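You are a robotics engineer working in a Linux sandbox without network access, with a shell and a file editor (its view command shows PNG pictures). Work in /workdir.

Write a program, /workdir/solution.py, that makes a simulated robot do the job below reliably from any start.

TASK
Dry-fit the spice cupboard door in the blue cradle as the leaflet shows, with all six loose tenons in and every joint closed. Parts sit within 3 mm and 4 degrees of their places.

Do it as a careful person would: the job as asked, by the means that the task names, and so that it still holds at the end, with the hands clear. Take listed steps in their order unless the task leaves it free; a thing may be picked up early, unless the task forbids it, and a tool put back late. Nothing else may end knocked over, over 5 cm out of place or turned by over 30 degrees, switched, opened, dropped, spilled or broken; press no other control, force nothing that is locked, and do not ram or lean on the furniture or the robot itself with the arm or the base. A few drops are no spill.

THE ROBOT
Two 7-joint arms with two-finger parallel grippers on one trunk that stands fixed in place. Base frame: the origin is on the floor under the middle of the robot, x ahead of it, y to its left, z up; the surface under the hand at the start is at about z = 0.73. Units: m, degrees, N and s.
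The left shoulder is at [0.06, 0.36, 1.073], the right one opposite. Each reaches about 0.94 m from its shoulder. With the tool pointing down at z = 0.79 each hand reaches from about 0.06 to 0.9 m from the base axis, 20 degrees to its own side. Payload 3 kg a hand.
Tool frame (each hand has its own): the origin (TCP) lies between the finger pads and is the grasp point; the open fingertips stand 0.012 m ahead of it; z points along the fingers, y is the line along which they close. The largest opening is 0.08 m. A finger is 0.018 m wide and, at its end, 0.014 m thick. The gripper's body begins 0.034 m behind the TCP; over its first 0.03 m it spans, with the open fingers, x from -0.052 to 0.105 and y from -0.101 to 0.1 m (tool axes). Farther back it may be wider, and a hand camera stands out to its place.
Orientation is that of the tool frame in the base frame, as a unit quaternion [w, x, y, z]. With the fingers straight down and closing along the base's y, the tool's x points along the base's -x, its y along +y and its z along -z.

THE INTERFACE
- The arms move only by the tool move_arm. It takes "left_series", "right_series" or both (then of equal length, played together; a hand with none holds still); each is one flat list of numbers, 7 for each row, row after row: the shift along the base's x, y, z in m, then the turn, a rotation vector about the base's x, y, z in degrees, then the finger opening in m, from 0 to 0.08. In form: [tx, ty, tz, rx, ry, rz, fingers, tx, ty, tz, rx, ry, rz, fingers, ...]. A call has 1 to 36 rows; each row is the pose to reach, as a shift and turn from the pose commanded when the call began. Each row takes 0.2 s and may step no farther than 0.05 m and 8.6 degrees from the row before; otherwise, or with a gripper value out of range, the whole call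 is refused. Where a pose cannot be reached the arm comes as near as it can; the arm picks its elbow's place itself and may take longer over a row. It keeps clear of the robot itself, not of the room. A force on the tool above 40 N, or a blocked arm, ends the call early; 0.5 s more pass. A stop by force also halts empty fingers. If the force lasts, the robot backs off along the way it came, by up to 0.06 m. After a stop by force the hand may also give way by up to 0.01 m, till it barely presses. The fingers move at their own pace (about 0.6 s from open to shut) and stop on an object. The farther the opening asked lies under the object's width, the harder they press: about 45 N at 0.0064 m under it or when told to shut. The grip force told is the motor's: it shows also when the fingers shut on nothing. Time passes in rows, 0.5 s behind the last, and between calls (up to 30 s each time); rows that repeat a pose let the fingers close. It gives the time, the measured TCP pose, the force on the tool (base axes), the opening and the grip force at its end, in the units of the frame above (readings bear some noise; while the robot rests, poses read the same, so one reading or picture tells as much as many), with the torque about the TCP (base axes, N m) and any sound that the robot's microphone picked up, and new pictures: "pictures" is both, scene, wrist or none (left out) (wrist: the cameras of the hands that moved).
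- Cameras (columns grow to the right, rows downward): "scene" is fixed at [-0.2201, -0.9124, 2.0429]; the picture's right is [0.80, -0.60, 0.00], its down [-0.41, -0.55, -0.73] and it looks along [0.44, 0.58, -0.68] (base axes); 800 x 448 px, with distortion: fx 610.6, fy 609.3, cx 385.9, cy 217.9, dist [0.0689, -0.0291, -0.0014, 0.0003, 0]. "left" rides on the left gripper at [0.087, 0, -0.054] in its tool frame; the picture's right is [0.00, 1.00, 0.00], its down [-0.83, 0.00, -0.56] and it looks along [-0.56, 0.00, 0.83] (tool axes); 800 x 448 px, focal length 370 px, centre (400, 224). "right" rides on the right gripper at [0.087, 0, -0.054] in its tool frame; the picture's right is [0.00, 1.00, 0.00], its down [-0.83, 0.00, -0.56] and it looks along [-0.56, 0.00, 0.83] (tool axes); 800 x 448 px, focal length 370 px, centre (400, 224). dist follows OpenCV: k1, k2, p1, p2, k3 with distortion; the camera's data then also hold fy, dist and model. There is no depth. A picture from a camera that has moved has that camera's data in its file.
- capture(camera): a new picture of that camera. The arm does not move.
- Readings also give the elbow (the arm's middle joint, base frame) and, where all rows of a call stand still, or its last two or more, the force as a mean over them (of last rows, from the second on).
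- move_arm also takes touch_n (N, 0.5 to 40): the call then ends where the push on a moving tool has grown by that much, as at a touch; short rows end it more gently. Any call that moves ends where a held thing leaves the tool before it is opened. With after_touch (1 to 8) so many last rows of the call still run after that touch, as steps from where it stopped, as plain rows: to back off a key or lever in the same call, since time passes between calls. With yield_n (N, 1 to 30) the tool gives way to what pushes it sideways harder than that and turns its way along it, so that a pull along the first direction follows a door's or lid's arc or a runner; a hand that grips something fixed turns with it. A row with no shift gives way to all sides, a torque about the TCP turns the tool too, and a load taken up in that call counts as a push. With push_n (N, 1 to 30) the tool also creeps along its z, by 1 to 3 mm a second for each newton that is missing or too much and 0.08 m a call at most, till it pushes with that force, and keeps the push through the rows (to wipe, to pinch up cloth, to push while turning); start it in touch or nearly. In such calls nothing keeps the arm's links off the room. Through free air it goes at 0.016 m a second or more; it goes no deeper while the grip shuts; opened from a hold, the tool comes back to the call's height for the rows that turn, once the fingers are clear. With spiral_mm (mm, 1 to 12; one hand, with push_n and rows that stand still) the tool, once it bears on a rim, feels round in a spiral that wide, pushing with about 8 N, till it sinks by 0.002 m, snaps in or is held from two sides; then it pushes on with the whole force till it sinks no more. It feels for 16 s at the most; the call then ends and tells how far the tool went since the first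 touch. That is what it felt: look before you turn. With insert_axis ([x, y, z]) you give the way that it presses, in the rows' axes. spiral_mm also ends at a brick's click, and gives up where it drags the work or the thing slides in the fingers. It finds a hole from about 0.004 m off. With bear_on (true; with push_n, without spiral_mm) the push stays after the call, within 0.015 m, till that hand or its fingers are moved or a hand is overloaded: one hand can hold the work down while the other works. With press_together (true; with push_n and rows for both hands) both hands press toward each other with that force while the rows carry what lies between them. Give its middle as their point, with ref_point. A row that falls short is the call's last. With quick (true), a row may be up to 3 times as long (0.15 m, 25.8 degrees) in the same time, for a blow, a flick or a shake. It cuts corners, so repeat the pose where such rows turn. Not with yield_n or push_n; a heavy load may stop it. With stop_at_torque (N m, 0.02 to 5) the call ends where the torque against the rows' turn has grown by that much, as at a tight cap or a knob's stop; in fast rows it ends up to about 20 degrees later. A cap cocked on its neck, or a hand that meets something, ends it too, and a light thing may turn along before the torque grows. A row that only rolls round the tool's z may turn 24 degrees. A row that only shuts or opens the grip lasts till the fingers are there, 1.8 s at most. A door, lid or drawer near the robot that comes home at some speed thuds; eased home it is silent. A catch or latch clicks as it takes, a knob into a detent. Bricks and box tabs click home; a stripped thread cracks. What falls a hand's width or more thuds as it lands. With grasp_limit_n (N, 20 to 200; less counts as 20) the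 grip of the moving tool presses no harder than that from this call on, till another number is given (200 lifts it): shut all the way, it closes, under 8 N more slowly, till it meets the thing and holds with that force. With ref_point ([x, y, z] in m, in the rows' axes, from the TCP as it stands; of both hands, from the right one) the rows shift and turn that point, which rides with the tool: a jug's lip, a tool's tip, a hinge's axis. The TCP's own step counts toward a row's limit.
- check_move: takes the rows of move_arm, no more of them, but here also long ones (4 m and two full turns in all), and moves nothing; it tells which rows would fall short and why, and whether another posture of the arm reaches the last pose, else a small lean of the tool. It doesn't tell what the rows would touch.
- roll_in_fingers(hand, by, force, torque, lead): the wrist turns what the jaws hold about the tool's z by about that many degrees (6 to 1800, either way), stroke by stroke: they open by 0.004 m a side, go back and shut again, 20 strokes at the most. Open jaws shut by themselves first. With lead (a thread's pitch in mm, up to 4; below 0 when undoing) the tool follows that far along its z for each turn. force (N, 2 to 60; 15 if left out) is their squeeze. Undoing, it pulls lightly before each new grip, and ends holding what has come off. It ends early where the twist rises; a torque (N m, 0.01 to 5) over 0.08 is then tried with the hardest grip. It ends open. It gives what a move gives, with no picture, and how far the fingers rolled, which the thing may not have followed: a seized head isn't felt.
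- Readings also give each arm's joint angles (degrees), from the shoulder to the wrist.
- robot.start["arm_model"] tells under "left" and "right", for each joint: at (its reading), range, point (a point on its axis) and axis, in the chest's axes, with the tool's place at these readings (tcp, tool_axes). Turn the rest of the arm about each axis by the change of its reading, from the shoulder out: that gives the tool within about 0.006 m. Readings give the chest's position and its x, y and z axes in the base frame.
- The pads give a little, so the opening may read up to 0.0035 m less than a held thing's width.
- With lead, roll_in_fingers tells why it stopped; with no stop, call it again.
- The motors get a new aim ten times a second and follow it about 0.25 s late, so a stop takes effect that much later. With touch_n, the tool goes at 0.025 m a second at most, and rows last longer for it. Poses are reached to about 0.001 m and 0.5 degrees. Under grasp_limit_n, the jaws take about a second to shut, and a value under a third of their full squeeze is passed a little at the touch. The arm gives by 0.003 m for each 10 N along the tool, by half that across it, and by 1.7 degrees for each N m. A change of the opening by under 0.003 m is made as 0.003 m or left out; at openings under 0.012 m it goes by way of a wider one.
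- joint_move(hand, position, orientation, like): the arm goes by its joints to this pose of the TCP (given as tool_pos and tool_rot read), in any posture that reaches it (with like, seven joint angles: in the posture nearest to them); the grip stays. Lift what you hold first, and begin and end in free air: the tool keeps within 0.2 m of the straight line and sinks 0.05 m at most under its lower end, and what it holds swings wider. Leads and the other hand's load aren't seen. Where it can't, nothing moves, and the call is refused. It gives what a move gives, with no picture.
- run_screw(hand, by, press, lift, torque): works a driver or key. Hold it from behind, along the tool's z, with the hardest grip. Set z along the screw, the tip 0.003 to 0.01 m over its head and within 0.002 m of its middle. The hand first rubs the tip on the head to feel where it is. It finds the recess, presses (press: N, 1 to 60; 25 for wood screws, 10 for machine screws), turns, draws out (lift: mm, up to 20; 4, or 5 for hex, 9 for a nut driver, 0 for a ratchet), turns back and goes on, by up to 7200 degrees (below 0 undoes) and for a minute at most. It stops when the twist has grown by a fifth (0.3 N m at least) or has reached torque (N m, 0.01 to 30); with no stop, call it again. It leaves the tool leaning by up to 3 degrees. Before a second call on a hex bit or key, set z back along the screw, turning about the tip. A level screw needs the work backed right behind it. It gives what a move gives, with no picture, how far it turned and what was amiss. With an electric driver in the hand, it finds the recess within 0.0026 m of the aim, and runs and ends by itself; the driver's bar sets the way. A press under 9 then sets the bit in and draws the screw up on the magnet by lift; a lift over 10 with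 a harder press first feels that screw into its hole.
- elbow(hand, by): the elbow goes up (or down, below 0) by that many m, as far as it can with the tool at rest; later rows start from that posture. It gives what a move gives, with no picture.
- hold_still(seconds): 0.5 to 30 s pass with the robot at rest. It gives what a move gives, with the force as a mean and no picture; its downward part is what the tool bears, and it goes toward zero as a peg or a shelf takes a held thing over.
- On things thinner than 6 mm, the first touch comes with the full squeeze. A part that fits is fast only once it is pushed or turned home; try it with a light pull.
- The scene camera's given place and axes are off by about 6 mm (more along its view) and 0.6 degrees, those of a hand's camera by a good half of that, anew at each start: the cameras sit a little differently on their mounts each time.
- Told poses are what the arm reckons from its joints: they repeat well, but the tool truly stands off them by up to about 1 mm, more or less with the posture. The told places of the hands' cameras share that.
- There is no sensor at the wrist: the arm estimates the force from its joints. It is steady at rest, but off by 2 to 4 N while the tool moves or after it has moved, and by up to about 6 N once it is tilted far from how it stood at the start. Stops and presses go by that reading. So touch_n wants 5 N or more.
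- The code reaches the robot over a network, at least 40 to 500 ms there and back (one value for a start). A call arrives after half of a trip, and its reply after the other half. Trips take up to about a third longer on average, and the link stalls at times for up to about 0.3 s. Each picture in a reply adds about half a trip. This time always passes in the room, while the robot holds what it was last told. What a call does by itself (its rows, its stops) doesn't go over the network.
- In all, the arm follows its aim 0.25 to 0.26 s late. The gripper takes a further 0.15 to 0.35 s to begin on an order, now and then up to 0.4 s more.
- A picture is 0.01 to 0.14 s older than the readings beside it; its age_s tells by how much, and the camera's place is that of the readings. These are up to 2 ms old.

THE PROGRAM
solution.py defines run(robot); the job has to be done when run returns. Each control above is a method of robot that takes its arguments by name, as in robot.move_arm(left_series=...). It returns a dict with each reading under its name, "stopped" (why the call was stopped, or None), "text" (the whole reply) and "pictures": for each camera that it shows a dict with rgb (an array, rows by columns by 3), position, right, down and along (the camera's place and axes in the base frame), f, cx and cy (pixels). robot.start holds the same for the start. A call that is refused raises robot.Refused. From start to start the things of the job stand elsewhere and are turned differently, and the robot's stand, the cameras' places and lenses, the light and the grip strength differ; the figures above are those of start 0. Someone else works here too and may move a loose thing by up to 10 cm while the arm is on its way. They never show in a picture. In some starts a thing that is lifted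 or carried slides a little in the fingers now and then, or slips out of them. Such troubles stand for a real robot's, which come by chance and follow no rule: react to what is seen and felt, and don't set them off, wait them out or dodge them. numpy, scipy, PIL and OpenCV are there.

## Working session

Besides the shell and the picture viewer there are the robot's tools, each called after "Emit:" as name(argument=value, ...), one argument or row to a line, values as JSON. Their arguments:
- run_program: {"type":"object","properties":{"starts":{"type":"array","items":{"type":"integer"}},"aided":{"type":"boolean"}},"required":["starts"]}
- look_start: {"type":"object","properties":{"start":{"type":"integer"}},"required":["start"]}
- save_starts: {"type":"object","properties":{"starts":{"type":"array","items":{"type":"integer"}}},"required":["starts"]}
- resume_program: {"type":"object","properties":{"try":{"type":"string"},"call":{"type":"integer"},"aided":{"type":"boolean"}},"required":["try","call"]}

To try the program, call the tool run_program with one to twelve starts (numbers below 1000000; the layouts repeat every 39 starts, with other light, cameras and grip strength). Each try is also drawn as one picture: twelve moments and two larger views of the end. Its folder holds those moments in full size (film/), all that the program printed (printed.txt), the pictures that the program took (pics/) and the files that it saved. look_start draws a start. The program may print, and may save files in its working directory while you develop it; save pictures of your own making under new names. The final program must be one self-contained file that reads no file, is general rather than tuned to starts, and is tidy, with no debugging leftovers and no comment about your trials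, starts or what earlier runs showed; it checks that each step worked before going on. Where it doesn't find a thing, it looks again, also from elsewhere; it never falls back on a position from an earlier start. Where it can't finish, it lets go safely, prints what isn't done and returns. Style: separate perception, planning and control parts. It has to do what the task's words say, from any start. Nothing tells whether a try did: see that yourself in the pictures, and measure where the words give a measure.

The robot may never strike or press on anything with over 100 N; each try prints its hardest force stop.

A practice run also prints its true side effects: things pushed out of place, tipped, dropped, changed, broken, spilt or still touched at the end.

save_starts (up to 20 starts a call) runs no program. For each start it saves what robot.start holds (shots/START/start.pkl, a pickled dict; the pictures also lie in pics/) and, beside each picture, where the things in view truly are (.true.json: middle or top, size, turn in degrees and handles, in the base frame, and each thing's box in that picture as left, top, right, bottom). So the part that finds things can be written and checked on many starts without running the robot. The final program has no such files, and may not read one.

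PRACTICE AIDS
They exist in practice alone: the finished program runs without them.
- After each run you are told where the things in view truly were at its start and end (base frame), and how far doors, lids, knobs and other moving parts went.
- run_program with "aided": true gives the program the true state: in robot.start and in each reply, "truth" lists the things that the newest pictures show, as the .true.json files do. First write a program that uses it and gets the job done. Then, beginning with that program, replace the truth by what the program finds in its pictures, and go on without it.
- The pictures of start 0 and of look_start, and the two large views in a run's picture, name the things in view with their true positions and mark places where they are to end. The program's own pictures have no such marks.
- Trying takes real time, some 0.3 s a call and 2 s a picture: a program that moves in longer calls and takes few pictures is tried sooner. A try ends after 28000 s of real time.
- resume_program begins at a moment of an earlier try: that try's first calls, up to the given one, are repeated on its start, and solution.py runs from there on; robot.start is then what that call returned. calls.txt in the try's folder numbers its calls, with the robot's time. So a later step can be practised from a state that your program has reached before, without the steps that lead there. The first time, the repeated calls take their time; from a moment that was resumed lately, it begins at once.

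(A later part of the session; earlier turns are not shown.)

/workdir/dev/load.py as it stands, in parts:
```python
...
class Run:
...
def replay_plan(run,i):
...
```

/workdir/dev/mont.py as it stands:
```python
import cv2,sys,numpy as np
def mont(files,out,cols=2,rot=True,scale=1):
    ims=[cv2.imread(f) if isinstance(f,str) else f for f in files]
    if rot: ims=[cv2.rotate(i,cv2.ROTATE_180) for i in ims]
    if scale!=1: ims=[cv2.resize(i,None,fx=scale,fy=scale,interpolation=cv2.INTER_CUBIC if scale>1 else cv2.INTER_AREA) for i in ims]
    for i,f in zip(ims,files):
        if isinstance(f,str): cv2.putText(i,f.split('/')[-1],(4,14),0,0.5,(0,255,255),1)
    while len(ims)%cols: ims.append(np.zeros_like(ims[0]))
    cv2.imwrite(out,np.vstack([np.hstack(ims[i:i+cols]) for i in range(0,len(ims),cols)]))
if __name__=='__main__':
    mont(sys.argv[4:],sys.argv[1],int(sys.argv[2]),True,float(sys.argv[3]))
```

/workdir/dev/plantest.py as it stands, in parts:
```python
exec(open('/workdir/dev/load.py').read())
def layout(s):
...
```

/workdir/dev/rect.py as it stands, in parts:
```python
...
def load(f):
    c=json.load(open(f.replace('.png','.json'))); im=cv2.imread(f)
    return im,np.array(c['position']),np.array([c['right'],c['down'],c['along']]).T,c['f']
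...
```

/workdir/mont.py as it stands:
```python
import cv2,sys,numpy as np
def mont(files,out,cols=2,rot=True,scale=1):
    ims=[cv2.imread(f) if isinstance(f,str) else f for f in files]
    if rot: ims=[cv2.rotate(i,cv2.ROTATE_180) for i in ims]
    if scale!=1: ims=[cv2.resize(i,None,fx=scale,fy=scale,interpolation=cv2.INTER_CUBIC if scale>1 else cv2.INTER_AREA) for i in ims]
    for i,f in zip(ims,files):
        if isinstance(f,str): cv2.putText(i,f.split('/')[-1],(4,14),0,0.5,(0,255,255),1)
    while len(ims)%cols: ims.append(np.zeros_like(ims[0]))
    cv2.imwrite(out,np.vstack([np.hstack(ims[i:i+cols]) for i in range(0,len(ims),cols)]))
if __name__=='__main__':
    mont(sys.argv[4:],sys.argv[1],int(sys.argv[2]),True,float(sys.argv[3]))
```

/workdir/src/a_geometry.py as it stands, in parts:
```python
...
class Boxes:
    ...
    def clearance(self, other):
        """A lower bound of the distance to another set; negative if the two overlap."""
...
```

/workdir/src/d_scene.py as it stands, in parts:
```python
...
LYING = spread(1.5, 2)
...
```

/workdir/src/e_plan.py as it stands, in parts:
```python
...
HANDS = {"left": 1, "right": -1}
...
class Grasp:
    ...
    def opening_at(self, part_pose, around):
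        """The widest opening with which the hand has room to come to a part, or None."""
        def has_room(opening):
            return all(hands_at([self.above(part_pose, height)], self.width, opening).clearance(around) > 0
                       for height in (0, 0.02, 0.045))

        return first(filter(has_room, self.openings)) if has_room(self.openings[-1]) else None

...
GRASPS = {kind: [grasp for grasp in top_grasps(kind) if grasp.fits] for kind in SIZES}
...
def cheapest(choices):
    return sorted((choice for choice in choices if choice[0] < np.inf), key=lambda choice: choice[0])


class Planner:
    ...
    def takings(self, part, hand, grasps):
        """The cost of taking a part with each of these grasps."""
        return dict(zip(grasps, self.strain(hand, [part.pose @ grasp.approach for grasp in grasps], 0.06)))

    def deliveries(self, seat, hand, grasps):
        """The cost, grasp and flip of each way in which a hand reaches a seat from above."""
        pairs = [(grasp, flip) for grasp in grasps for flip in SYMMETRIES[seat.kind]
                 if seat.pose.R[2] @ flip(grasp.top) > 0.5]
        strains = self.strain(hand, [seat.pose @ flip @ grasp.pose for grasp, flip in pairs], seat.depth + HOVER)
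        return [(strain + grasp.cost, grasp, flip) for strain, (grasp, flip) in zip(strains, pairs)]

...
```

```bash
cd /workdir; cat src/g_job.py; cat dev/tail.py
```

```text
SURVEY = [((-0.24, 0.08, 0.38), 0, 0), ((-0.05, 0.20, 0.32), 0, -10), ((-0.08, 0.10, 0.30), 75, 0),
          ((-0.18, 0.22, 0.32), -10, 25), ((-0.06, 0.36, 0.32), -90, 0), ((-0.10, 0.12, 0.30), -150, 0)]
"""Tool places, yaws and pitches from which the left hand looks over the kit; the right one mirrors them."""
LOOKOUTS = [(0.38, 0.08, 1.17), (0.55, 0.0, 1.17), (0.45, 0.3, 1.17)]
"""Tool places, in the base frame, from which the left hand looks for the kit."""
DISTRICTS = np.array(list(itertools.product((-0.15, 0.06), (0.3, 0, -0.3), [0.02])))
"""Spots around which the board is searched."""
CRADLE_PLAY = spread((1.2, 0.9, 0.2), (3, 0.1, 0.4))
HOME, NEARLY_HOME = 1.5 * MM, 2.8 * MM
"""How far above its place a part may feel and still count as home: at once, and after all pressing."""
PATIENCE = 14
"""How many moves may go by without a seat being filled."""


class Job:
    """Builds the door, checking each move by sight and feel; `part` is the one that is being worked on."""

    def __init__(self, robot):
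        self.arms = {hand: Arm(robot, hand) for hand in HANDS}
        self.scene = Scene()
        self.planner = Planner(self.scene, {hand: arm.reach for hand, arm in self.arms.items()},
                               {hand: arm.calibration for hand, arm in self.arms.items()})
        self.steps = leaflet_steps()
        self.seats = [seat for step in self.steps for seat in step]
        self.transfer = self.part = None

    @property
    def loose(self):
        return [part for part in self.scene.parts if all(seat.part is not part for seat in self.seats)]

    @property
    def open_seats(self):
        """The empty seats of the first step that isn't done."""
        return first([seat for seat in step if not seat.part] for step in self.steps)

    def take_arm(self, hand):
        """One arm works at a time; the other waits aside."""
        self.arms[OTHER[hand]].park()
        return self.arms[hand]

    def travel(self, arm, goal, load=None):
        arm.frame = arm.calibration.kit
        way = self.planner.way(arm.hand, arm.tool, goal, max(arm.opening, arm.gap), load)
        arm.move(*way, stride=0.035 if load else 0.048)

    # ---- looking ----

    def locate_kit(self):
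        arm, views = self.take_arm("left"), []
        for place in LOOKOUTS:
            arm.move(arm.tool.shifted(Z * max(0.33 - arm.tool.t[2], 0)), arm.frame.inv @ tool_pose(place), stride=0.048)
            views.append(arm.look())
            kit = find_kit(views)
            if kit is not None:
                return kit
        raise Impasse("the kit with the blue cradle isn't in sight")

    def tour(self, hand, poses):
        """Pictures from those of the poses that a hand reaches."""
        views = []
        for pose, strain in zip(poses, self.planner.strain(hand, poses)):
            if strain < np.inf:
                arm = self.take_arm(hand)
                arm.opening = FULLY_OPEN
                with suppress(OutOfReach):
                    self.travel(arm, pose)
                views.append(arm.look())
        return views

    def survey(self):
        """Find the kit, calibrate both hand cameras on it and find the parts that stand loose."""
        kit, views = self.locate_kit(), []
        for hand, side in HANDS.items():
            calibration = self.arms[hand].calibration
            calibration.start_from(kit)
            own = self.tour(hand, [tool_pose((x, side * y, z), side * yaw, pitch) for (x, y, z), yaw, pitch in SURVEY])
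            if not self.scene.calibrate(own).confirms:
                raise Impasse(f"the {hand} camera's pictures don't match the kit")
            kit = calibration.kit
            views += own
        self.scene.leaflet.pose = find_leaflet(views) or self.scene.leaflet.pose
        for part in [part for part in self.scene.parts if "stile" in part.kind]:
            if self.scene.weigh(part, views).share < 0.75:
                self.scene.lose(part)
        self.scene.search(views)
        self.search()

    def search(self):
        """Look for the missing parts, if there are any: where one was seen last, and then all over the board.

        A stile is looked at once more from around its middle, so that both its ends show.
        """
        near = self.scene.last_seen
        for spot in [near, *sorted(DISTRICTS, key=lambda district: np.linalg.norm(district - near))]:
            for part in self.search_around(spot) if self.scene.missing else []:
                if "stile" in part.kind and part in self.loose and np.linalg.norm(part.pose.t - spot) > 0.07:
                    self.scene.lose(part)
                    self.search_around(part.pose.t)
        self.scene.ghosts = []

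    def search_around(self, spot):
        """Look at a spot from all sides; find and return the missing parts there, and those that have been knocked."""
        tours, views = {hand: self.planner.viewpoints(hand, spot) for hand in HANDS}, []
        for hand in sorted(HANDS, key=lambda hand: 2.5 * self.arms[hand].parked - len(tours[hand])):
            if len(views) < 4:
                views += self.tour(hand, tours[hand])
        if len(views) < 2:
            return []
        for view in views:
            self.scene.locate(view)
        region = np.clip(spot + np.array([(-0.22, -0.22, -1), (0.22, 0.22, 1)]), *EVERYWHERE)
        seats = [(seat.kind, seat.pose.shifted(Z * rise)) for seat in self.seats if not seat.part for rise in (0, 0.008, 0.016)]
        found = self.scene.search(views, region, seats)
        knocked = [part for part in self.loose if self.scene.has_gone(part, views)]
        for part in knocked:
            self.scene.lose(part)
        return found + (self.scene.search(views, region, seats) if knocked else [])

    def find_again(self, part):
        if part in self.loose:
            self.scene.lose(part)
        self.search()

    def observe(self, arm):
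        """Look, and bring the scene and the arm's own frame up to date."""
        view = arm.look()
        evidence = self.scene.observe(view)
        arm.frame = view.frame
        bottom = self.seats[0]
        if bottom.part:
            bottom.part.pose = bottom.pose.nudged(np.clip(bottom.pose.step_to(bottom.part.pose), -CRADLE_PLAY, CRADLE_PLAY))
        return view, evidence

    # ---- taking ----

    def sight(self, arm, part):
        """Make sure that a part about to be taken is where, and what, it is thought to be."""
        part.unsettle()
        view, evidence = self.observe(arm)
        evidence = evidence[part] if evidence[part].share > 0.85 else self.scene.catch(part, view)
        if evidence.points >= 12 and not evidence.confirms:
            raise Mishap(f"the {part.kind} isn't where it was")
        if part.kind in RAILS and self.scene.is_mistaken(part, view):
            for rail in [rail for rail in self.loose if rail.kind in RAILS and rail is not part]:
                self.scene.lose(rail)
            raise Mishap("a rail's grooves aren't as they seemed from afar")

    def close_on(self, arm, grasp):
        arm.grip(0)
        if not grasp.width - 0.004 < arm.gap < grasp.span + 0.0015:
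            raise Mishap(f"the fingers didn't close on the {grasp.kind}")

    def pick(self, arm, transfer):
        part, grasp = transfer.part, transfer.grasp
        arm.opening = transfer.opening
        self.travel(arm, grasp.above(part.pose, 0.045))
        self.sight(arm, part)
        arm.move(grasp.above(part.pose, 0.035), grasp.above(part.pose, 0))
        if part.play is STANDING:
            self.sight(arm, part)
            arm.move(grasp.above(part.pose, 0))
        self.close_on(arm, grasp)
        out = part.pose.R[:, 2] if part.pose.lean < 15 else Z
        part.put(grasp.held(arm.tool.inv @ part.pose), grasp.play * (2 if part.play is LYING else 1), arm)
        arm.move(arm.tool.shifted(out * 0.035), stride=0.012)

    def hand_over(self, giver, transfer):
        """Pass the held part to the other hand, which takes it by its top; returns that arm."""
        part, taker, grasp = transfer.part, self.arms[transfer.onward.hand], transfer.onward.grasp

        def before(distance):
            return part.place @ grasp.pose @ Pose(-Z * distance)

        self.travel(giver, transfer.seat.pose @ transfer.grasp.pose, part)
        part.put(self.scene.caught_slide(part, giver.look()), LYING, giver)
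        taker.opening = transfer.onward.opening
        self.travel(taker, before(0.12))
        fingers = Body("fingertips", Pose(), holder=giver)
        fingers.shape = finger_shape(giver.gap)
        for distance in (0.06, 0.03):
            taker.move(before(distance))
            view = taker.look()
            taker.frame = view.frame
            if not self.scene.catch(part, view, [fingers]).confirms:
                raise Mishap(f"the {taker.hand} hand doesn't make out the {part.kind}")
        taker.move(before(0.025), before(0), stride=0.01)
        self.close_on(taker, grasp)
        part.put(grasp.held(taker.tool.inv @ part.place), grasp.play * 2, taker)
        self.transfer = transfer.onward
        giver.grip(transfer.grasp.release)
        giver.move(giver.tool @ Pose(-Z * 0.1))
        return self.take_arm(taker.hand)

    def drag(self, arm, drag):
        """Bear on a part with the shut fingertips and slide it along."""
        part, arm.opening = drag.part, 0
        self.travel(arm, (part.pose @ drag.touch).shifted(Z * 0.045))
        self.sight(arm, part)
        touch = part.pose @ drag.touch
        arm.move(touch.shifted(Z * 0.008))
        arm.push(touch, -DRAG_DEPTH)
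        arm.play(arm.rows([touch.shifted(drag.shift - Z * DRAG_DEPTH)], 0.008))
        part.put(part.pose.shifted(drag.shift), LYING)
        arm.move(touch.shifted(drag.shift + Z * 0.045))

    # ---- placing ----

    def check_hold(self, arm, part, seat):
        """See how a part lies in the hand over its seat; the other hand looks too at those that hide it."""
        self.observe(arm)
        if part.kind in ("panel", "top stile") and seat.guides:
            watcher = self.arms[OTHER[arm.hand]]
            if watcher.parked:
                self.travel(watcher, self.planner.watching(watcher.hand, seat.pose.t * (1, 1, 0) + Z * 0.22, arm.tool))
            self.observe(watcher)

    def lower(self, arm, seat, home):
        """Feel whether the held part goes into its guides, and if so push it in; tells whether it went."""
        clear, under = seat.depth + 0.004, seat.depth - seat.probe
        if seat.depth and arm.push(home, clear, clear, under) > under + 0.004:
            return False
        if seat.depth > 0.05:
            arm.play(arm.rows([home.shifted(Z * 0.014)], 0.015))
        if seat.kind == "tenon" and seat.guides:
            height = arm.push(home, 0.002)
            arm.push(home, height - MM)
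        else:
            height = arm.bear_down(home, min(seat.force, 15), enough=MM)
        return height < under or not seat.depth

    def insert(self, arm, transfer):
        """Bring the held part to its seat and into its guides; returns the tool's pose with the part home."""
        part, seat = transfer.part, transfer.seat

        def home(lift=0.0):
            return (seat.aim() @ transfer.flip @ part.pose.inv).shifted(Z * lift)

        self.travel(arm, home(seat.depth + HOVER), part)
        self.check_hold(arm, part, seat)
        arm.move(home(seat.depth + 0.015), home(seat.depth + 0.005), stride=0.012)
        for attempt, offset in enumerate(search_pattern(10)):
            self.check_hold(arm, part, seat)
            pose = home().shifted(offset)
            if self.lower(arm, seat, pose):
                return pose
            arm.push(pose, seat.depth + 0.007)
            part.play = transfer.grasp.play * min(2 + attempt / 2, 3)
            for guide in seat.guiding_parts():
                guide.unsettle(0.5)
        raise Mishap(f"the {part.kind} doesn't go into its place")

    def place(self, arm, transfer):
        part, seat = transfer.part, transfer.seat
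        home = self.insert(arm, transfer)
        arm.grip(transfer.grasp.release)
        part.put(seat.aim(), SEATED[part.kind] if seat.depth else STANDING if seat.pose.lean < 1 else LYING)
        if seat in self.seats:
            self.drive_home(arm, seat, part, home)
        arm.opening = max(0.04, arm.opening) if seat.depth else arm.opening
        arm.move(home.shifted(Z * 0.055))
        for guide in seat.guiding_parts():
            guide.unsettle(0.5)
        self.confirm(arm, seat, part)

    def drive_home(self, arm, seat, part, tool):
        """Press a part that is in its guides home, harder and at other spots if it stays proud."""
        top = seat.aim().shifted(Z * SIZES[seat.kind][2] / 2)
        middle = top.inv(tool.t)[0]
        for along, force in ((0, seat.force), (1, seat.force + 4), (-1, seat.force + 4)):
            proud = self.press(arm, seat, top((middle + along * 0.006, 0, 0)), tool.R, force)
            if proud < HOME:
                break
        seat.jammed = proud > NEARLY_HOME
        if seat.jammed:
            raise Mishap(f"the {seat.name} doesn't go home")

    def press(self, arm, seat, spot, attitude, force):
        """Press on a spot with the shut fingers; returns how far it stays above its proper height."""
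        touch = touching(spot, attitude)
        arm.move(touch.shifted(Z * 0.018))
        if arm.opening:
            arm.grip(0)
        proud = arm.bear_down(touch, force)
        arm.move(touch.shifted(Z * 0.018))
        if proud < -0.003:
            raise Mishap(f"the {seat.name} isn't in its place")
        return proud

    def confirm(self, arm, seat, part):
        """Look at a part that has been put down, and count it as seated if it is so."""
        _, evidence = self.observe(arm)
        if evidence[part].denies:
            raise Mishap(f"the {part.kind} isn't where it was put")
        if seat in self.seats:
            seat.part = part

    def hover_to_press(self, spot):
        """Bring a hand over a spot in the open; returns its arm and the tool's pose for pressing."""
        hand, attitude = self.planner.pressing(spot)
        arm, touch = self.take_arm(hand), touching(spot, attitude)
        arm.opening = 0.04
        self.travel(arm, touch.shifted(Z * 0.045))
        self.observe(arm)
        return arm, touch

    def press_in(self, seat, part):
        """Press home a part that is found in its guides."""
        self.part = part
        arm, touch = self.hover_to_press(seat.aim().t + Z * SIZES[seat.kind] / 2)
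        self.drive_home(arm, seat, part, touch)
        part.put(seat.aim(), SEATED[part.kind])
        arm.opening = 0.04
        arm.move(touch.shifted(Z * 0.055))
        self.confirm(arm, seat, part)

    def close_joints(self):
        """Press the top stile down over each rail, again where need be; returns how far the worst joint stays open."""
        top, gaps = self.seats[-1], dict.fromkeys(sorted(JOINTS, key=abs, reverse=True), np.inf)
        for joint in list(gaps) * 3:
            if gaps[joint] > HOME:
                spot = top.part.pose.t * (1, 0, 0) + (0, joint * MM, top.pose.t[2] + SIZES[top.kind][2] / 2)
                try:
                    arm, touch = self.hover_to_press(spot)
                    gaps[joint] = self.press(arm, top, spot, touch.R, 30)
                except Mishap as mishap:
                    self.note(mishap)
                    self.free_hands()
        return max(gaps.values())

    # ---- the job ----

    def advance(self):
        """Do one move toward the next step of the leaflet."""
        seats, self.part = self.open_seats, None
        move = self.planner.next_move(seats, self.loose)
        if move is None:
            missing = len(self.scene.missing)
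            self.search()
            if len(self.scene.missing) == missing:
                raise Impasse(f"there is no way to get the {seats[0].name} into place")
            return
        arm, self.part = self.take_arm(move.hand), move.part
        if isinstance(move, Drag):
            self.drag(arm, move)
            self.planner.setbacks += 1
        else:
            self.transfer = move
            self.pick(arm, move)
            if move.onward:
                arm = self.hand_over(arm, move)
            self.place(arm, self.transfer)
        if move.part.play is LYING:
            self.find_again(move.part)

    def note(self, mishap):
        print(f"Trying anew: {mishap}.")
        self.planner.setbacks += 1

    def free_hands(self):
        """After a mishap: get the hands clear, and set down what one of them still holds."""
        part = self.part
        if part and part.holder:
            part.holder.grip(0)
            if part.holder.gap < self.transfer.grasp.width - 0.004:
                self.scene.lose(part)
        holder = part and part.holder
        for arm in self.arms.values():
            if arm is not holder and not arm.parked:
                arm.back_off()
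        if holder:
            aside = self.planner.setting_down(self.transfer, self.loose)
            if aside is None:
                raise Impasse(f"there is no place to set the {part.kind} down")
            self.transfer = aside
            self.place(self.take_arm(holder.hand), aside)

    def recover(self):
        """After a mishap: free the hands, find the part again, and press it home if it stands in a seat.

        One that has jammed there is taken out again instead, but for a tenon, which only needs more force.
        """
        self.free_hands()
        self.find_again(self.part)
        for seat, part in itertools.product(self.open_seats or [], self.loose):
            if seat.takes(part) and not seat.part and (not seat.jammed or part.kind == "tenon"):
                self.press_in(seat, part)

    def assemble(self):
        upset, moves = False, 0
        while self.open_seats:
            if moves == PATIENCE:
                raise Impasse(f"the {self.open_seats[0].name} keeps going wrong")
            seats, moves = self.open_seats, moves + 1
            try:
                self.recover() if upset else self.advance()
                upset = False
            except Mishap as mishap:
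                self.note(mishap)
                upset = True
            if self.open_seats != seats:
                moves = self.planner.setbacks = 0

    def inspect(self):
        """Close the joints and look the door over; returns what is amiss."""
        faults = [] if self.close_joints() < NEARLY_HOME else ["a joint stays open"]
        seen = {seat: Evidence() for seat in self.seats}
        for view in self.tour("left", [tool_pose((-0.09, y, 0.27), 0, -20) for y in (0.1, -0.05)]):
            evidence = self.scene.observe(view)
            seen = {seat: seen[seat] + evidence[seat.part] for seat in self.seats}
        return faults + [f"the {seat.name} isn't seen in its place" for seat in self.seats
                         if seat.kind != "tenon" and (seen[seat].denies or not seat.takes(seat.part))]

    def let_go(self):
        """Set down what is held, in a proper place or else where it is, and take the hands away."""
        if self.part and self.part.holder:
            with suppress(Impasse, Mishap):
                self.free_hands()
        for arm in self.arms.values():
            with suppress(Mishap):
                if self.part and self.part.holder is arm:
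                    arm.put_down()
                arm.park()


def run(robot):
    job = Job(robot)
    try:
        job.survey()
        job.assemble()
        faults = job.inspect()
    except (Impasse, Mishap, robot.Refused) as reason:
        faults = [str(reason)] + [f"the {seat.name} isn't fitted" for seat in job.seats if not seat.part]
    job.let_go()
    print("Not done: " + "; ".join(faults) + "." if faults else "The door is dry-fitted in the cradle.")


# ---- development logging ----
import pickle, time, traceback
np.set_printoptions(precision=1, suppress=True, linewidth=200)
_LOG = {"calls": [], "looks": []}
_T0 = time.time()
_NAMES = {"bottom stile": "grooved stile", "top stile": "grooved stile", "end rail": "end rail", "twin rail": "twin groove rail",
          "tenon": "loose tenon", "panel": "painted door panel"}
def _out(*a):
    with open("log.txt", "a") as f: print("%3d" % len(_LOG["calls"]), *a, file=f)
def _strip(r):
    r = dict(r); r["pictures"] = {k: {a: b for a, b in v.items() if a != "rgb"} for k, v in r.get("pictures", {}).items()}
    return r
_SEEN = []
def _track(r):
    for t in r.get("truth", []) if r.get("pictures") else []:
        if "centre" not in t or "tilt" not in t: continue
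        c = np.array(t["centre"]); same = [s for s in _SEEN if s["name"] == t["name"]]
        if not any(np.linalg.norm(c - s["centre"]) < 0.004 and abs(s["tilt"] - t["tilt"]) < 4 for s in same):
            near = min(np.linalg.norm(c - r[h + "_tool_pos"]) for h in HANDS)
            if same and len(_LOG["calls"]) and near > 0.085 and _LOG.get("origin") is not None and np.linalg.norm((c - _LOG["origin"]) * (1, 0, 0)) > 0.004:
                _out("   truth new:", t["name"], (c - _LOG["origin"]) * 1000, t["yaw"], t["tilt"])
            _SEEN.append(t)
class _Robot:
    def __init__(self, robot):
        self._r, self.start, self.Refused, self.last = robot, robot.start, robot.Refused, robot.start
        _LOG["start"] = _strip(robot.start); _track(robot.start)
    def __getattr__(self, name):
        def call(**kw):
            r = self.last = getattr(self._r, name)(**kw)
            _LOG["calls"].append((name, kw, _strip(r)))
            _track(r)
            extra = r["text"].split("chest axes")[-1].split("\n", 1)[1:] 
            extra = [l for l in (extra[0].split("\n") if extra else []) if l and "truth" not in l and not l.startswith(("pictures", "picture"))]
            if r.get("stopped") or extra or r.get("sound"): _out("   !!", r.get("stopped"), r.get("sound"), str(extra)[:400])
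            return r
        return call
def _truth(robot, kind, pose, kit, ever=False):
    T = [t for t in (_SEEN if ever else robot.last.get("truth", [])) if t["name"] == _NAMES.get(kind)]
    if not T or _LOG.get("origin") is None: return ""
    p = pose.t + _LOG["origin"]
    t = min(T, key=lambda t: np.linalg.norm(np.array(t["centre"]) - p))
    d = (p - t["centre"]) * 1000
    return "" if np.linalg.norm(d) > 120 else " err%s yaw%+.0f tilt%d" % (d, (pose.yaw - t["yaw"] + 90) % 180 - 90, t["tilt"] % 180)
def _p(pose): return (pose.t.copy(), pose.R.copy())
def _wrap(cls, name):
    def deco(f):
        old = getattr(cls, name); setattr(cls, name, lambda *a, **k: f(old, *a, **k))
    return deco
@_wrap(Arm, "look")
def _(old, arm):
    v = old(arm); v.call = len(_LOG["calls"])
    for t in arm.robot.last.get("truth", []):
        if t["name"] == "door cradle": _LOG["origin"] = np.array([*t["centre"][:2], 0.739])
    return v
@_wrap(Job, "observe")
def _(old, job, arm, *a, **k):
    parts = list(job.scene.parts); before = {p: p.pose for p in parts}
    focus = [p for p in parts if p.holder or (not p.holder and np.any(p.doubt > 0.45 * p.play) and np.linalg.norm((p.pose.t - arm.tool.t)[:2]) < 0.05)]
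    state = lambda: [(p.kind, _p(p.pose), p.play.copy(), p.holder and (p.holder.hand, _p(p.holder.tool), _p(p.as_put)), p in focus, p.doubt.copy()) for p in parts]
    rec = {"before": state(), "hand": arm.hand, "mount": _p(arm.calibration.mount), "kit": _p(arm.calibration.kit)}
    view, ev = old(job, arm, *a, **k)
    rec.update(call=view.call, after=state(), arm_error=_p(view.arm_error), evidence=[(ev[p].points, ev[p].agreeing) if p in ev else None for p in parts]); _LOG["looks"].append(rec)
    s = "look %s tcp%s arm%s kit %d/%.2f" % (arm.hand[0], view.tool.t * 1000, view.arm_error.t * 1000, ev[job.scene.kit].points, ev[job.scene.kit].share)
    for p in dict.fromkeys(focus):
        if p not in ev or not ev[p].points: continue
        pose = p.place
        moved = (p.as_put if p.holder else before[p]).step_to(p.pose) / spread(1, 1)
        s += "\n        %s%s%s %d/%.2f at%s moved%s%s" % ("SLID " if p.holder and abs(moved[2]) > 1.5 else "", "HELD " if p.holder else "", p.kind, ev[p].points, ev[p].share, pose.t * 1000, moved, _truth(arm.robot, p.kind, pose, arm.calibration.kit))
    low = ["%s(%d,%d) %d/%.2f" % (p.kind, *(p.pose.t[:2] * 1000), e.points, e.share) for p, e in ev.items() if p not in focus and e.points >= 20 and e.share < 0.5]
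    _out(s + ("\n        low: " + ", ".join(low) if low else ""))
    return view, ev
@_wrap(Scene, "calibrate")
def _(old, scene, views):
    e = old(scene, views); c = views[0].calibration
    _out("calibrated", views[0].hand, len(views), "views %d/%.2f" % (e.points, e.share), "mount", c.told_mount.step_to(c.mount) / spread(1, 1), "kit", c.kit.t * 1000, rotvec_of(c.kit.R) / DEG,
         "arm mean", np.mean([v.arm_error.t for v in views], axis=0) * 1000, "sd", np.std([v.arm_error.t for v in views], axis=0) * 1000)
    return e
@_wrap(Scene, "search")
def _(old, scene, views, *a, **k):
    n = len(scene.parts); t = time.time(); want = list(scene.missing)
    _LOG.setdefault("searches", []).append({"calls": [v.call for v in views], "errors": [_p(v.arm_error) for v in views], "parts": [(p.kind, _p(p.pose), p.play) for p in scene.parts], "missing": want, "args": a[:1], "leaflet": _p(scene.leaflet.pose)})
    found = old(scene, views, *a, **k)
    if want: _out("search", len(views), "views %.0fs" % (time.time() - t), [(p.kind, np.round(p.pose.t * 1000).tolist(), round(p.pose.yaw), round(p.pose.lean), _truth(_ROBOT[0], p.kind, p.pose, None, True)) for p in scene.parts[n:]], "missing", scene.missing)
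    return found
@_wrap(Job, "drag")
def _(old, job, arm, d):
    _out("=== NOTE drag", d.part.kind, "at", d.part.pose.t * 1000, "by", d.shift * 1000, d.hand, "tool", Rotation.from_matrix((d.part.pose @ d.touch).R @ DOWN).as_euler("ZYX", degrees=True))
    return old(job, arm, d)
@_wrap(Job, "pick")
def _(old, job, arm, t):
    e = Rotation.from_matrix((t.part.pose @ t.grasp.pose).R @ DOWN).as_euler("ZYX", degrees=True)
    _out("=== %s at %s -> %s %s by %s tool %s grasp %s open %.0f/%.0f/%.0f cost %.1f  clock %s real %.0f" % (t.part.kind, t.part.pose.t * 1000, t.seat.name, t.seat.pose.t * 1000, t.hand, e, t.grasp.pose.t * 1000, t.opening * 1000, t.grasp.span * 1000, t.grasp.width * 1000, t.cost, arm.robot.last["clock"], time.time() - _T0))
    return old(job, arm, t)
@_wrap(Job, "hand_over")
def _(old, job, arm, t):
    _out("NOTE hand over", t.part.kind, "to", t.onward.seat.name, "at", t.seat.pose.t * 1000, "axes", (t.seat.pose @ t.grasp.pose).R[:, 2], (t.seat.pose @ t.onward.grasp.pose).R[:, 2])
    return old(job, arm, t)
@_wrap(Scene, "catch")
def _(old, scene, part, view, *a):
    before = part.pose; e = old(scene, part, view, *a)
    _out("   catch", part.kind, "%d/%.2f" % (e.points, e.share), "moved", before.step_to(part.pose) / spread(1, 1), _truth(_ROBOT[0], part.kind, part.place, None)); return e
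@_wrap(Planner, "next_move")
def _(old, pl, seats, loose):
    t0 = time.time(); t = old(pl, seats, loose)
    if t is None or time.time() - t0 > 8: _out("NOTE planning %.0fs" % (time.time() - t0), "none" if t is None else "")
    _LOG.setdefault("plans", []).append({"call": len(_LOG["calls"]), "parts": [(p.kind, _p(p.pose), p.play, p in loose) for p in pl.scene.parts], "seats": [s.name for s in seats], "kits": {h: _p(c.kit) for h, c in pl.calibrations.items()}, "leaflet": _p(pl.scene.leaflet.pose)})
    return t
@_wrap(Arm, "push")
def _(old, arm, pose, *levels, **k):
    r = old(arm, pose, *levels, **k); _out("   push %.1f -> %.1f off %s F%s" % (levels[-1] * 1000, r * 1000, (arm.tool.t - pose.t)[:2] * 1000, arm.reading[arm.hand + "_contact_force"]), "at", pose.t[:2] * 1000); return r
@_wrap(Job, "press")
def _(old, job, arm, seat, *a):
    r = old(job, arm, seat, *a); _out("PRESSED", seat.name, "proud %.1f" % (r * 1000)); return r
@_wrap(Arm, "grip")
def _(old, arm, opening):
    r = old(arm, opening); _out("   grip %.0f gap %.1f force %s" % (opening * 1000, arm.gap * 1000, arm.reading[arm.hand + "_finger_force"])); return r
@_wrap(Mishap, "__init__")
def _(old, self, *a):
    _out("MISHAP", *a); old(self, *a)
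@_wrap(Impasse, "__init__")
def _(old, self, *a):
    _out("NOTE impasse", *a); old(self, *a)
@_wrap(Job, "recover")
def _(old, job):
    t = job.part
    _out("NOTE recover", t and t.kind, "held" if t and t.holder else "", [(a.hand[0], (a.tool.t * 1000).round(), round(a.gap * 1000, 1)) for a in job.arms.values() if not a.parked], "clock", _ROBOT[0].last["clock"])
    return old(job)
_ROBOT = []
_DROPS = {}
#DROPS#
_PICKS = [0]
@_wrap(Job, "travel")
def _(old, job, arm, goal, load=None):
    if load and _DROPS:
        _PICKS[0] += 1
        key = (load.kind, sum(1 for s in job.seats if s.part))
        share = _DROPS.pop(key, None) or _DROPS.pop(key[1], None)
        if share:
            arm.frame = arm.calibration.kit
            rows = arm.rows(job.planner.way(arm.hand, arm.tool, goal, max(arm.opening, arm.gap), load), 0.035)
            share = share if share < 1 else np.random.default_rng(int(abs(_ROBOT[0].start["left_tool_pos"][0]) * 1e6) + _PICKS[0]).uniform(0.1, 0.7)
            n = max(int(len(rows) * share), 1)
            arm.play(rows[:n]); _out("NOTE test drop", load.kind, "at", load.place.t * 1000)
            arm.grip(arm.gap + 0.012); arm.grip(0); arm.play(rows[n:]); return
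    return old(job, arm, goal, load)
_run = run
def run(robot):
    try:
        _ROBOT.append(_Robot(robot)); _run(_ROBOT[0])
    except Exception:
        traceback.print_exc(); _out(traceback.format_exc())
    finally:
        _out("end real %.0f" % (time.time() - _T0), "clock", _ROBOT[0].last["clock"]); pickle.dump(_LOG, open("log.pkl", "wb"))
```

```bash
cd /workdir; cat dev/load.py; cat dev/brief.sh; grep -nE "===|MISHAP|NOTE|search|truth new|!!" runs/017_start124/log.txt | cut -c1-260 | tail -40
```

```text
import types,sys,pickle,json,time,glob
sys.path.insert(0,'/workdir/dev')
for _f in sorted(glob.glob('/workdir/src/*.py')): exec(compile(open(_f).read(),_f,'exec'))
np.set_printoptions(precision=2,suppress=True,linewidth=170)
KIND={'grooved stile':'stile','end rail':'end rail','twin groove rail':'twin rail','loose tenon':'tenon','painted door panel':'panel'}
def start_of(s): return pickle.load(open(f'/workdir/shots/{s}/start.pkl','rb'))
def truth_of(s):
    seen={}
    for c in ('scene','left','right'):
        for t in json.load(open(f'/workdir/shots/{s}/pics/000_{c}.true.json'))['things']: seen[(t['name'],tuple(t.get('centre',t.get('top',[]))))]=t
    T=list(seen.values()); top=[t for t in T if t['name']=='grooved stile' and t['tilt']>170][0]
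    return np.array([top['centre'][0]+0.12,top['centre'][1],0.739]),T
def told_of(r,h):
    q=r[h+'_tool_rot']; return Pose(r[h+'_tool_pos'],Rotation.from_quat([*q[1:],q[0]]).as_matrix())
def draw(view,bodies,scale=1):
    s=Samples(view,bodies); s.search(3); m,t=s.match(0.8)
    im=cv2.resize(np.clip(view.image[...,::-1],0,255).astype('u1'),None,fx=scale,fy=scale,interpolation=cv2.INTER_CUBIC)
    for p,mm,tt in zip(s.pixels,m,t):
        cv2.circle(im,tuple(int(round(((v+0.5)*scale-0.5)*16)) for v in p),12 if scale==1 else 18,(0,255,0) if tt>0.5 and abs(mm)<1 else (0,0,255),-1,cv2.LINE_AA,4)
    return im
from mont import mont
class Run:
    def __init__(s,name):
        s.dir=glob.glob(f'/workdir/runs/{name}*')[0]; s.log=pickle.load(open(s.dir+'/log.pkl','rb')); s.looks={l['call']:l for l in s.log['looks']}
        st=s.log['start']; s.cal={h:Calibration(told_of(st,h).inv@camera_pose(st['pictures'][h])) for h in HANDS}
        s.origin=s.log.get('origin')
        F=sorted([f for f in glob.glob(s.dir+'/pics/*.png') if '/000_' not in f],key=lambda f:int(f.split('/')[-1].split('_')[0])); s.files=dict(zip(s.picture_calls(),F))
        for l in s.log['looks']: s.cal[l['hand']].mount=Pose(*l['mount']); s.cal[l['hand']].kit=Pose(*l['kit'])
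    def reply(s,n): return s.log['calls'][n-1][2]
    def picture_calls(s): return [i+1 for i,c in enumerate(s.log['calls']) if c[2]['pictures']]
    def view(s,n):
        r=s.reply(n); (h,p),=r['pictures'].items(); p=dict(p,rgb=cv2.imread(s.files[n])[...,::-1])
        v=View(p,h,told_of(r,h),r[h+'_finger_gap'],s.cal[h]); v.call=n; return v
    def state(s,n,when='before'):
        l=s.looks[n]; v=s.view(n); sc=Scene(); sc.parts=[]; focus=[]
        s.cal[v.hand].mount=Pose(*l['mount']); s.cal[v.hand].kit=Pose(*l['kit'])
        for k,p,play,holder,f,*more in l[when]:
            b=Body(k,Pose(*p),play); sc.parts.append(b)
            if holder: b.holder=types.SimpleNamespace(hand=holder,tool=v.tool) if isinstance(holder,str) else types.SimpleNamespace(hand=holder[0],tool=Pose(*holder[1]))
            if holder and not isinstance(holder,str): b.as_put=Pose(*holder[2])
            if more: b.doubt=more[0]
            if f: focus.append(b)
        if when=='after': v.arm_error=Pose(*l['arm_error'])
        return v,sc,focus
def crop(v,sc,body,scale=3,size=(260,220)):
    im=draw(v,[sc.kit]+sc.parts,scale)
    c=v.pixels(v.to_camera(body).t[None])[0]; x0=int(np.clip(c[0]-size[0]/2,0,800-size[0])); y0=int(np.clip(c[1]-size[1]/2,0,448-size[1]))
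    return im[y0*scale:(y0+size[1])*scale,x0*scale:(x0+size[0])*scale].copy()
def replay_search(run,i):
    s=run.log['searches'][i]; sc=Scene(); sc.parts=[Body(k,Pose(*p),play) for k,p,play in s['parts']]; sc.missing=list(s['missing']); sc.leaflet.pose=Pose(*s['leaflet'])
    def views(s):
        out=[run.view(n) for n in s['calls']]
        for v,e in zip(out,s['errors']): v.arm_error=Pose(*e)
        return out
    if i:
        s0=run.log['searches'][1 if run.log['searches'][1]['calls']==run.log['searches'][0]['calls'] and i>1 else 0]; sc0=Scene(); sc0.leaflet.pose=sc.leaflet.pose
        sc0.parts=[Body(k,Pose(*p),play) for k,p,play in run.log['plans'][0]['parts'] and [x[:3] for x in run.log['plans'][0]['parts']]]; sc.first_maps=sc0.edge_maps(views(s0))
    return sc,views(s),(s['args'] or [EVERYWHERE])[0]
def replay_plan(run,i):
    p=run.log['plans'][i]; sc=Scene(); sc.missing=[]; sc.leaflet.pose=Pose(*p['leaflet']); sc.parts=[]; loose=[]
    for k,pose,play,l in p['parts']:
        play=next((x for x in (STANDING,LYING) if np.array_equal(x,play)),play); sc.parts.append(Body(k,Pose(*pose),play))
        if l: loose.append(sc.parts[-1])
    cal={h:Calibration(Pose()) for h in HANDS}
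    for h in HANDS: cal[h].kit=Pose(*p['kits'][h])
    steps=leaflet_steps(); allseats=[s for st in steps for s in st]
    for s in allseats: s.part=next((b for b in sc.parts if b not in loose and s.takes(b)),None)
    return sc,Planner(sc,{h:Reach(run.log['start'],h) for h in HANDS},cal),[s for s in allseats if s.name in p['seats']],loose
for d in /workdir/runs/$1*; do echo "## $d"; grep -E "${2:-MISHAP|truth new|search|end real|Traceback|NOTE}" $d/log.txt | sed -E 's/ +/ /g' | cut -c1-${3:-170}; done
3: 28 search 12 views 31s [('twin rail', [-77.0, 108.0, 62.0], 90, 0, ' err[-0.2 -0.1  0.5] yaw-0 tilt0'), ('end rail', [-227.0, 326.0, 63.0], -31, 0, ' err[-0.3  0.1  1. ] yaw-1 tilt0'), ('end rail', [35.0, 227.0, 63.0], -116, 0, ' err[0.1 0.1 0.9] yaw-1 tilt
4: 29 === bottom stile at [-190.3   -0.1   26.9] -> bottom stile [ 0.   0.  34.5] by left tool [-90.   0.  -0.] grasp [0.  0.  8.5] open 42/20/20 cost 0.0  clock 95.4 real 112
24: 51 === twin rail at [-77.2 107.9  62.5] -> a free spot [-220.   210.    62.5] by left tool [-90.5   0.1   0. ] grasp [ 0.   0.  48.5] open 42/20/20 cost 0.0  clock 130.5 real 158
30: 59 NOTE test drop twin rail at [-77.1 108.4 127.4]
42: 70 MISHAP the twin rail isn't where it was put
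43: 70 NOTE recover twin rail  [('l', array([-218.,  210.,  189.]), 32.1)] clock 158.8
45: 86 search 7 views 9s [('twin rail', [-77.0, 108.0, 62.0], -90, 0, ' err[0.2 0.1 0.5] yaw-0 tilt0')] missing []
46: 86 === end rail at [ 35.3 227.   62.9] -> a free spot [-120.   390.    62.5] by left tool [63.8 -0.  -0. ] grasp [ 0.   0.  48.5] open 42/20/20 cost 0.6  clock 188.4 real 220
59:103    truth new: end rail [-120.  390.   62.] 90.0 0
62:103 === tenon at [-180. -245.   24.] -> lower left tenon [  0. 141.  56.] by left tool [-90. -30.   0.] grasp [ 0.   0.  18.6] open 30/8/8 cost 4.4  clock 227.6 real 265
86:128 === tenon at [-180.2 -292.2   24. ] -> lower middle tenon [ 0.  0. 56.] by left tool [-89.9 -10.    0.1] grasp [ 0.   0.  17.1] open 30/8/8 cost 0.4  clock 264.5 real 319
91:134 NOTE test drop tenon at [ -72.2 -116.1  177.9]
92:135    !! None None ['heard: thud']
95:138    truth new: loose tenon [ -59. -115.   12.] -90.0 63
110:150 MISHAP the lower middle tenon isn't in its place
111:150 NOTE recover tenon  [('l', array([  1.,  -6., 107.]), 0.0)] clock 298.6
113:164 search 6 views 5s [('tenon', [-60.0, -117.0, 12.0], 94, 62, ' err[-0.8 -2.3 -0.4] yaw+4 tilt63')] missing []
114:165 === tenon at [ -59.8 -117.3   11.6] -> the other hand [-150.   -59.8  240. ] by right tool [-176.8    8.4   -5.3] grasp [ 0.  11.6  0. ] open 44/22/22 cost 2.1  clock 334.6 real 386
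118:171 NOTE hand over tenon to lower middle tenon at [-150.   -59.8  240. ] axes [ 0.   0.8 -0.6] [ 0.  -0.8 -0.6]
145:206 === tenon at [-180.1 -339.6   24.1] -> lower right tenon [   0. -141.   56.] by right tool [90.2 20.  -0.1] grasp [ 0.   0.  18.1] open 30/8/8 cost 2.2  clock 411.3 real 490
168:231 === twin rail at [-77.1 108.8  63.2] -> middle rail [  0.    0.  119.5] by left tool [-90.7   0.   -0. ] grasp [ 0.   0.  48.5] open 42/20/20 cost 0.0  clock 451.8 real 549
174:239 NOTE test drop twin rail at [-77.3 108.1 169.7]
175:240    !! None None ['heard: thud']
192:255 MISHAP the middle rail isn't in its place
193:255 NOTE recover twin rail  [('l', array([  1.,   6., 212.]), 0.0)] clock 487.1
195:269 search 6 views 7s [('twin rail', [-77.0, 109.0, 62.0], 89, 0, ' err[-0.3  0.7  0.2] yaw-1 tilt0')] missing []
196:269 === twin rail at [-77.3 108.7  62.2] -> middle rail [  0.    0.  119.5] by left tool [-90.8   0.    0.1] grasp [ 0.   0.  48.5] open 42/20/20 cost 1.1  clock 512.7 real 619
225:297 === end rail at [-119.7  390.5   62.9] -> left rail [  0.  141.  119.5] by left tool [89.9 -0.1 -0.1] grasp [ 0.   0.  48.5] open 42/20/20 cost 0.7  clock 558.6 real 684
251:326 === end rail at [-228.   326.2   62.9] -> right rail [   0.  -141.   119.5] by left tool [59.5 19.9  0. ] grasp [ 0.   0.  50.9] open 70/48/48 cost 7.8  clock 603.8 real 753
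280:356 === panel at [ -13.3 -290.3   73. ] -> left panel [  0.   70.5 118. ] by right tool [ 91.8 -30.   -3.1] grasp [-25.   -0.   57.9] open 28/6/6 cost 7.5  clock 658.7 real 830
305:380 NOTE planning 0s none
306:380 NOTE impasse there is no way to get the right panel into place
```

```bash
cd /workdir; export OMP_NUM_THREADS=1 OPENBLAS_NUM_THREADS=1; sed -n 280,310p runs/017_start124/log.txt | cut -c1-260; cat > /tmp/t1.py <<'E'
exec(open('/workdir/dev/load.py').read())
run=Run('017_start124')
sc,pl,seats,loose=replay_plan(run,len(run.log['plans'])-1)
for p in sc.parts: print(p.kind,p.pose.t*1000,round(p.pose.yaw),round(p.pose.lean,1),p in loose, p.play is LYING)
print([s.name for s in seats]); part=[p for p in loose if p.kind=='panel'][0]; seat=seats[0]
print('kit',pl.calibrations['right'].kit.t, pl.calibrations['right'].kit.yaw)
around=pl.around(part)
for hand in HANDS:
    costs=pl.takings(part,hand,GRASPS['panel'])
    for cost,grasp,flip in cheapest([(c+costs[g],g,f) for c,g,f in pl.deliveries(seat,hand,GRASPS['panel'])]):
        print(hand,round(cost,1),grasp.pose.t*1000,grasp.pose.R[:,2],grasp.opening_at(part.pose,around),grasp.hand(seat.pose@flip,grasp.release).clearance(around)*1000)
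E
python3 /tmp/t1.py
```

```text
356 === panel at [ -13.3 -290.3   73. ] -> left panel [  0.   70.5 118. ] by right tool [ 91.8 -30.   -3.1] grasp [-25.   -0.   57.9] open 28/6/6 cost 7.5  clock 658.7 real 830
358 look r tcp[ -16.9 -315.1  175.2] arm[-0.  -0.5  0.8] kit 776/0.88
        panel 101/0.99 at[ -13.2 -290.4   73. ] moved[-0.1 -0.1  0.   0.2  0.  -0.1] err[-0.2 -0.4  0. ] yaw+0 tilt3
        low: panel(52,-289) 155/0.12
360    grip 0 gap 6.0 force 29.9
363 look r tcp[  0.2  44.5 335.8] arm[ 0.3  0.3 -1.5] kit 361/0.94
365 look l tcp[-181.7  197.9  367.4] arm[-0.1  0.3 -0.2] kit 765/0.84
        HELD panel 124/0.96 at[  0.2  71.1 277.3] moved[ 1.9 -0.1 -0.5  0.2  0.2  0.1] err[-0.8  0.1  1.3] yaw-0 tilt0
        low: panel(52,-289) 24/0.21
367 look r tcp[ -0.4  43.8 314.8] arm[ 0.2  0.4 -1.4] kit 383/0.99
        bottom stile 2/1.00 at[ 0.4 -0.3 34.7] moved[-0. -0. -0.  0. -0. -0.] err[ 0.4 -0.3  0.7] yaw+0 tilt0
368 look l tcp[-181.6  197.9  367.1] arm[ 0.2  0.2 -0.1] kit 765/0.84
        HELD panel 119/0.92 at[ -0.5  70.2 256.1] moved[ 1.7 -0.  -0.7  0.2  0.   0.1] err[-0.5  0.2  1.1] yaw-0 tilt0
        low: panel(52,-289) 24/0.21
369    push 126.5 -> 126.4 off [-0.4  0. ] F[-0.2, 0.2, 0.6] at [-0.2 43.9]
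371    push -3.0 -> 0.9 off [-0.9  0.4] F[0.0, 2.7, 5.5] at [-0.2 43.9]
372    push 0.4 -> 0.8 off [-0.3 -0.2] F[-0.2, 1.7, 1.6] at [-0.2 43.9]
373    grip 18 gap 18.1 force 0.1
375    grip 0 gap 0.0 force 23.1
376    push -3.0 -> 0.7 off [-0.3  0.5] F[0.9, 2.4, 7.7] at [ 0.  45.7]
377    push 0.2 -> 0.9 off [-0.2  0.6] F[0.2, 1.4, 3.7] at [ 0.  45.7]
378 PRESSED left panel proud 0.7
380 look r tcp[  0.4  44.5 231.1] arm[-0.  -0.3 -0.6] kit 521/0.86
        panel 27/1.00 at[ -0.4  71.9 118.1] moved[ 1.7  0.2  0.1 -0.1 -0.   0. ] err[-0.4  1.9  0.1] yaw+0 tilt0
        twin rail 171/1.00 at[  0.3  -0.9 120. ] moved[-0.5  0.1  0.1 -0.1 -0.1 -0.8] err[ 0.3 -0.9  1. ] yaw+0 tilt0
380 NOTE planning 0s none
380 NOTE impasse there is no way to get the right panel into place
382 end real 901 clock 705.8
tenon [  0.16 141.19  56.26] 90 1.6 False False
tenon [   0.37 -140.75   56.27] 90 0.6 False False
tenon [-124.92 -245.15   24.06] 90 0.2 True False
tenon [-125.09 -292.09   24.  ] 90 0.2 True False
tenon [-125.13 -339.46   24.12] 90 0.3 True False
panel [ -0.36  71.91 118.11] 90 0.1 False False
panel [  52.9  -289.9    72.98] 89 3.2 True False
bottom stile [ 0.36 -0.34 34.7 ] 90 0.0 False False
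top stile [-119.83    0.18   26.94] 90 0.0 True False
end rail [   0.09 -140.69  119.9 ] 91 0.1 False False
end rail [  0.05 141.18 120.07] -90 0.3 False False
tenon [ 0.34  1.18 56.01] 90 0.5 False False
twin rail [  0.26  -0.93 120.02] 89 0.2 False False
['right panel']
kit [0.74 0.06 0.74] -0.0530524718817617
right 1.4 [ 0.    0.   56.38] [ 0.17  0.   -0.98] None 19.9401184746091
right 1.8 [ 0.    0.   57.35] [ 0.34  0.   -0.94] None 10.127924110300029
right 2.1 [ 0.  0. 55.] [ 0.  0. -1.] None 21.27618495485901
right 2.5 [-25.    -0.    56.38] [ 0.17  0.   -0.98] None 6.319924649303907
right 3.1 [-25.  -0.  55.] [ 0.  0. -1.] None 8.030607456006997
right 3.4 [-25.    -0.    57.35] [ 0.34  0.   -0.94] None 4.355331735042607
right 3.5 [ 0.  0. 55.] [ 0.  0. -1.] None 21.27618495485901
right 3.7 [25.    0.   56.38] [ 0.17  0.   -0.98] None 8.233209897433612
right 4.0 [ 0.    0.   57.89] [ 0.5   0.   -0.87] None -3.7803481808361683
right 4.0 [25.    0.   57.35] [ 0.34  0.   -0.94] None 1.577420527158313
right 4.8 [25.  0. 55.] [ 0.  0. -1.] None 8.030607456006997
right 5.4 [-25.    -0.    56.38] [-0.17  0.   -0.98] None 8.233209897433612
right 5.7 [-25.    -0.    57.89] [ 0.5   0.   -0.87] None 1.963184462153364
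right 6.3 [ 0.    0.   57.89] [ 0.5   0.   -0.87] None 4.183727400458012
right 7.0 [ 0.    0.   57.89] [-0.5   0.   -0.87] None 4.183727400458012
right 7.8 [-25.    -0.    57.89] [ 0.5   0.   -0.87] None 1.963184462153364
right 9.1 [25.    0.   57.89] [-0.5   0.   -0.87] None 1.963184462153364
```

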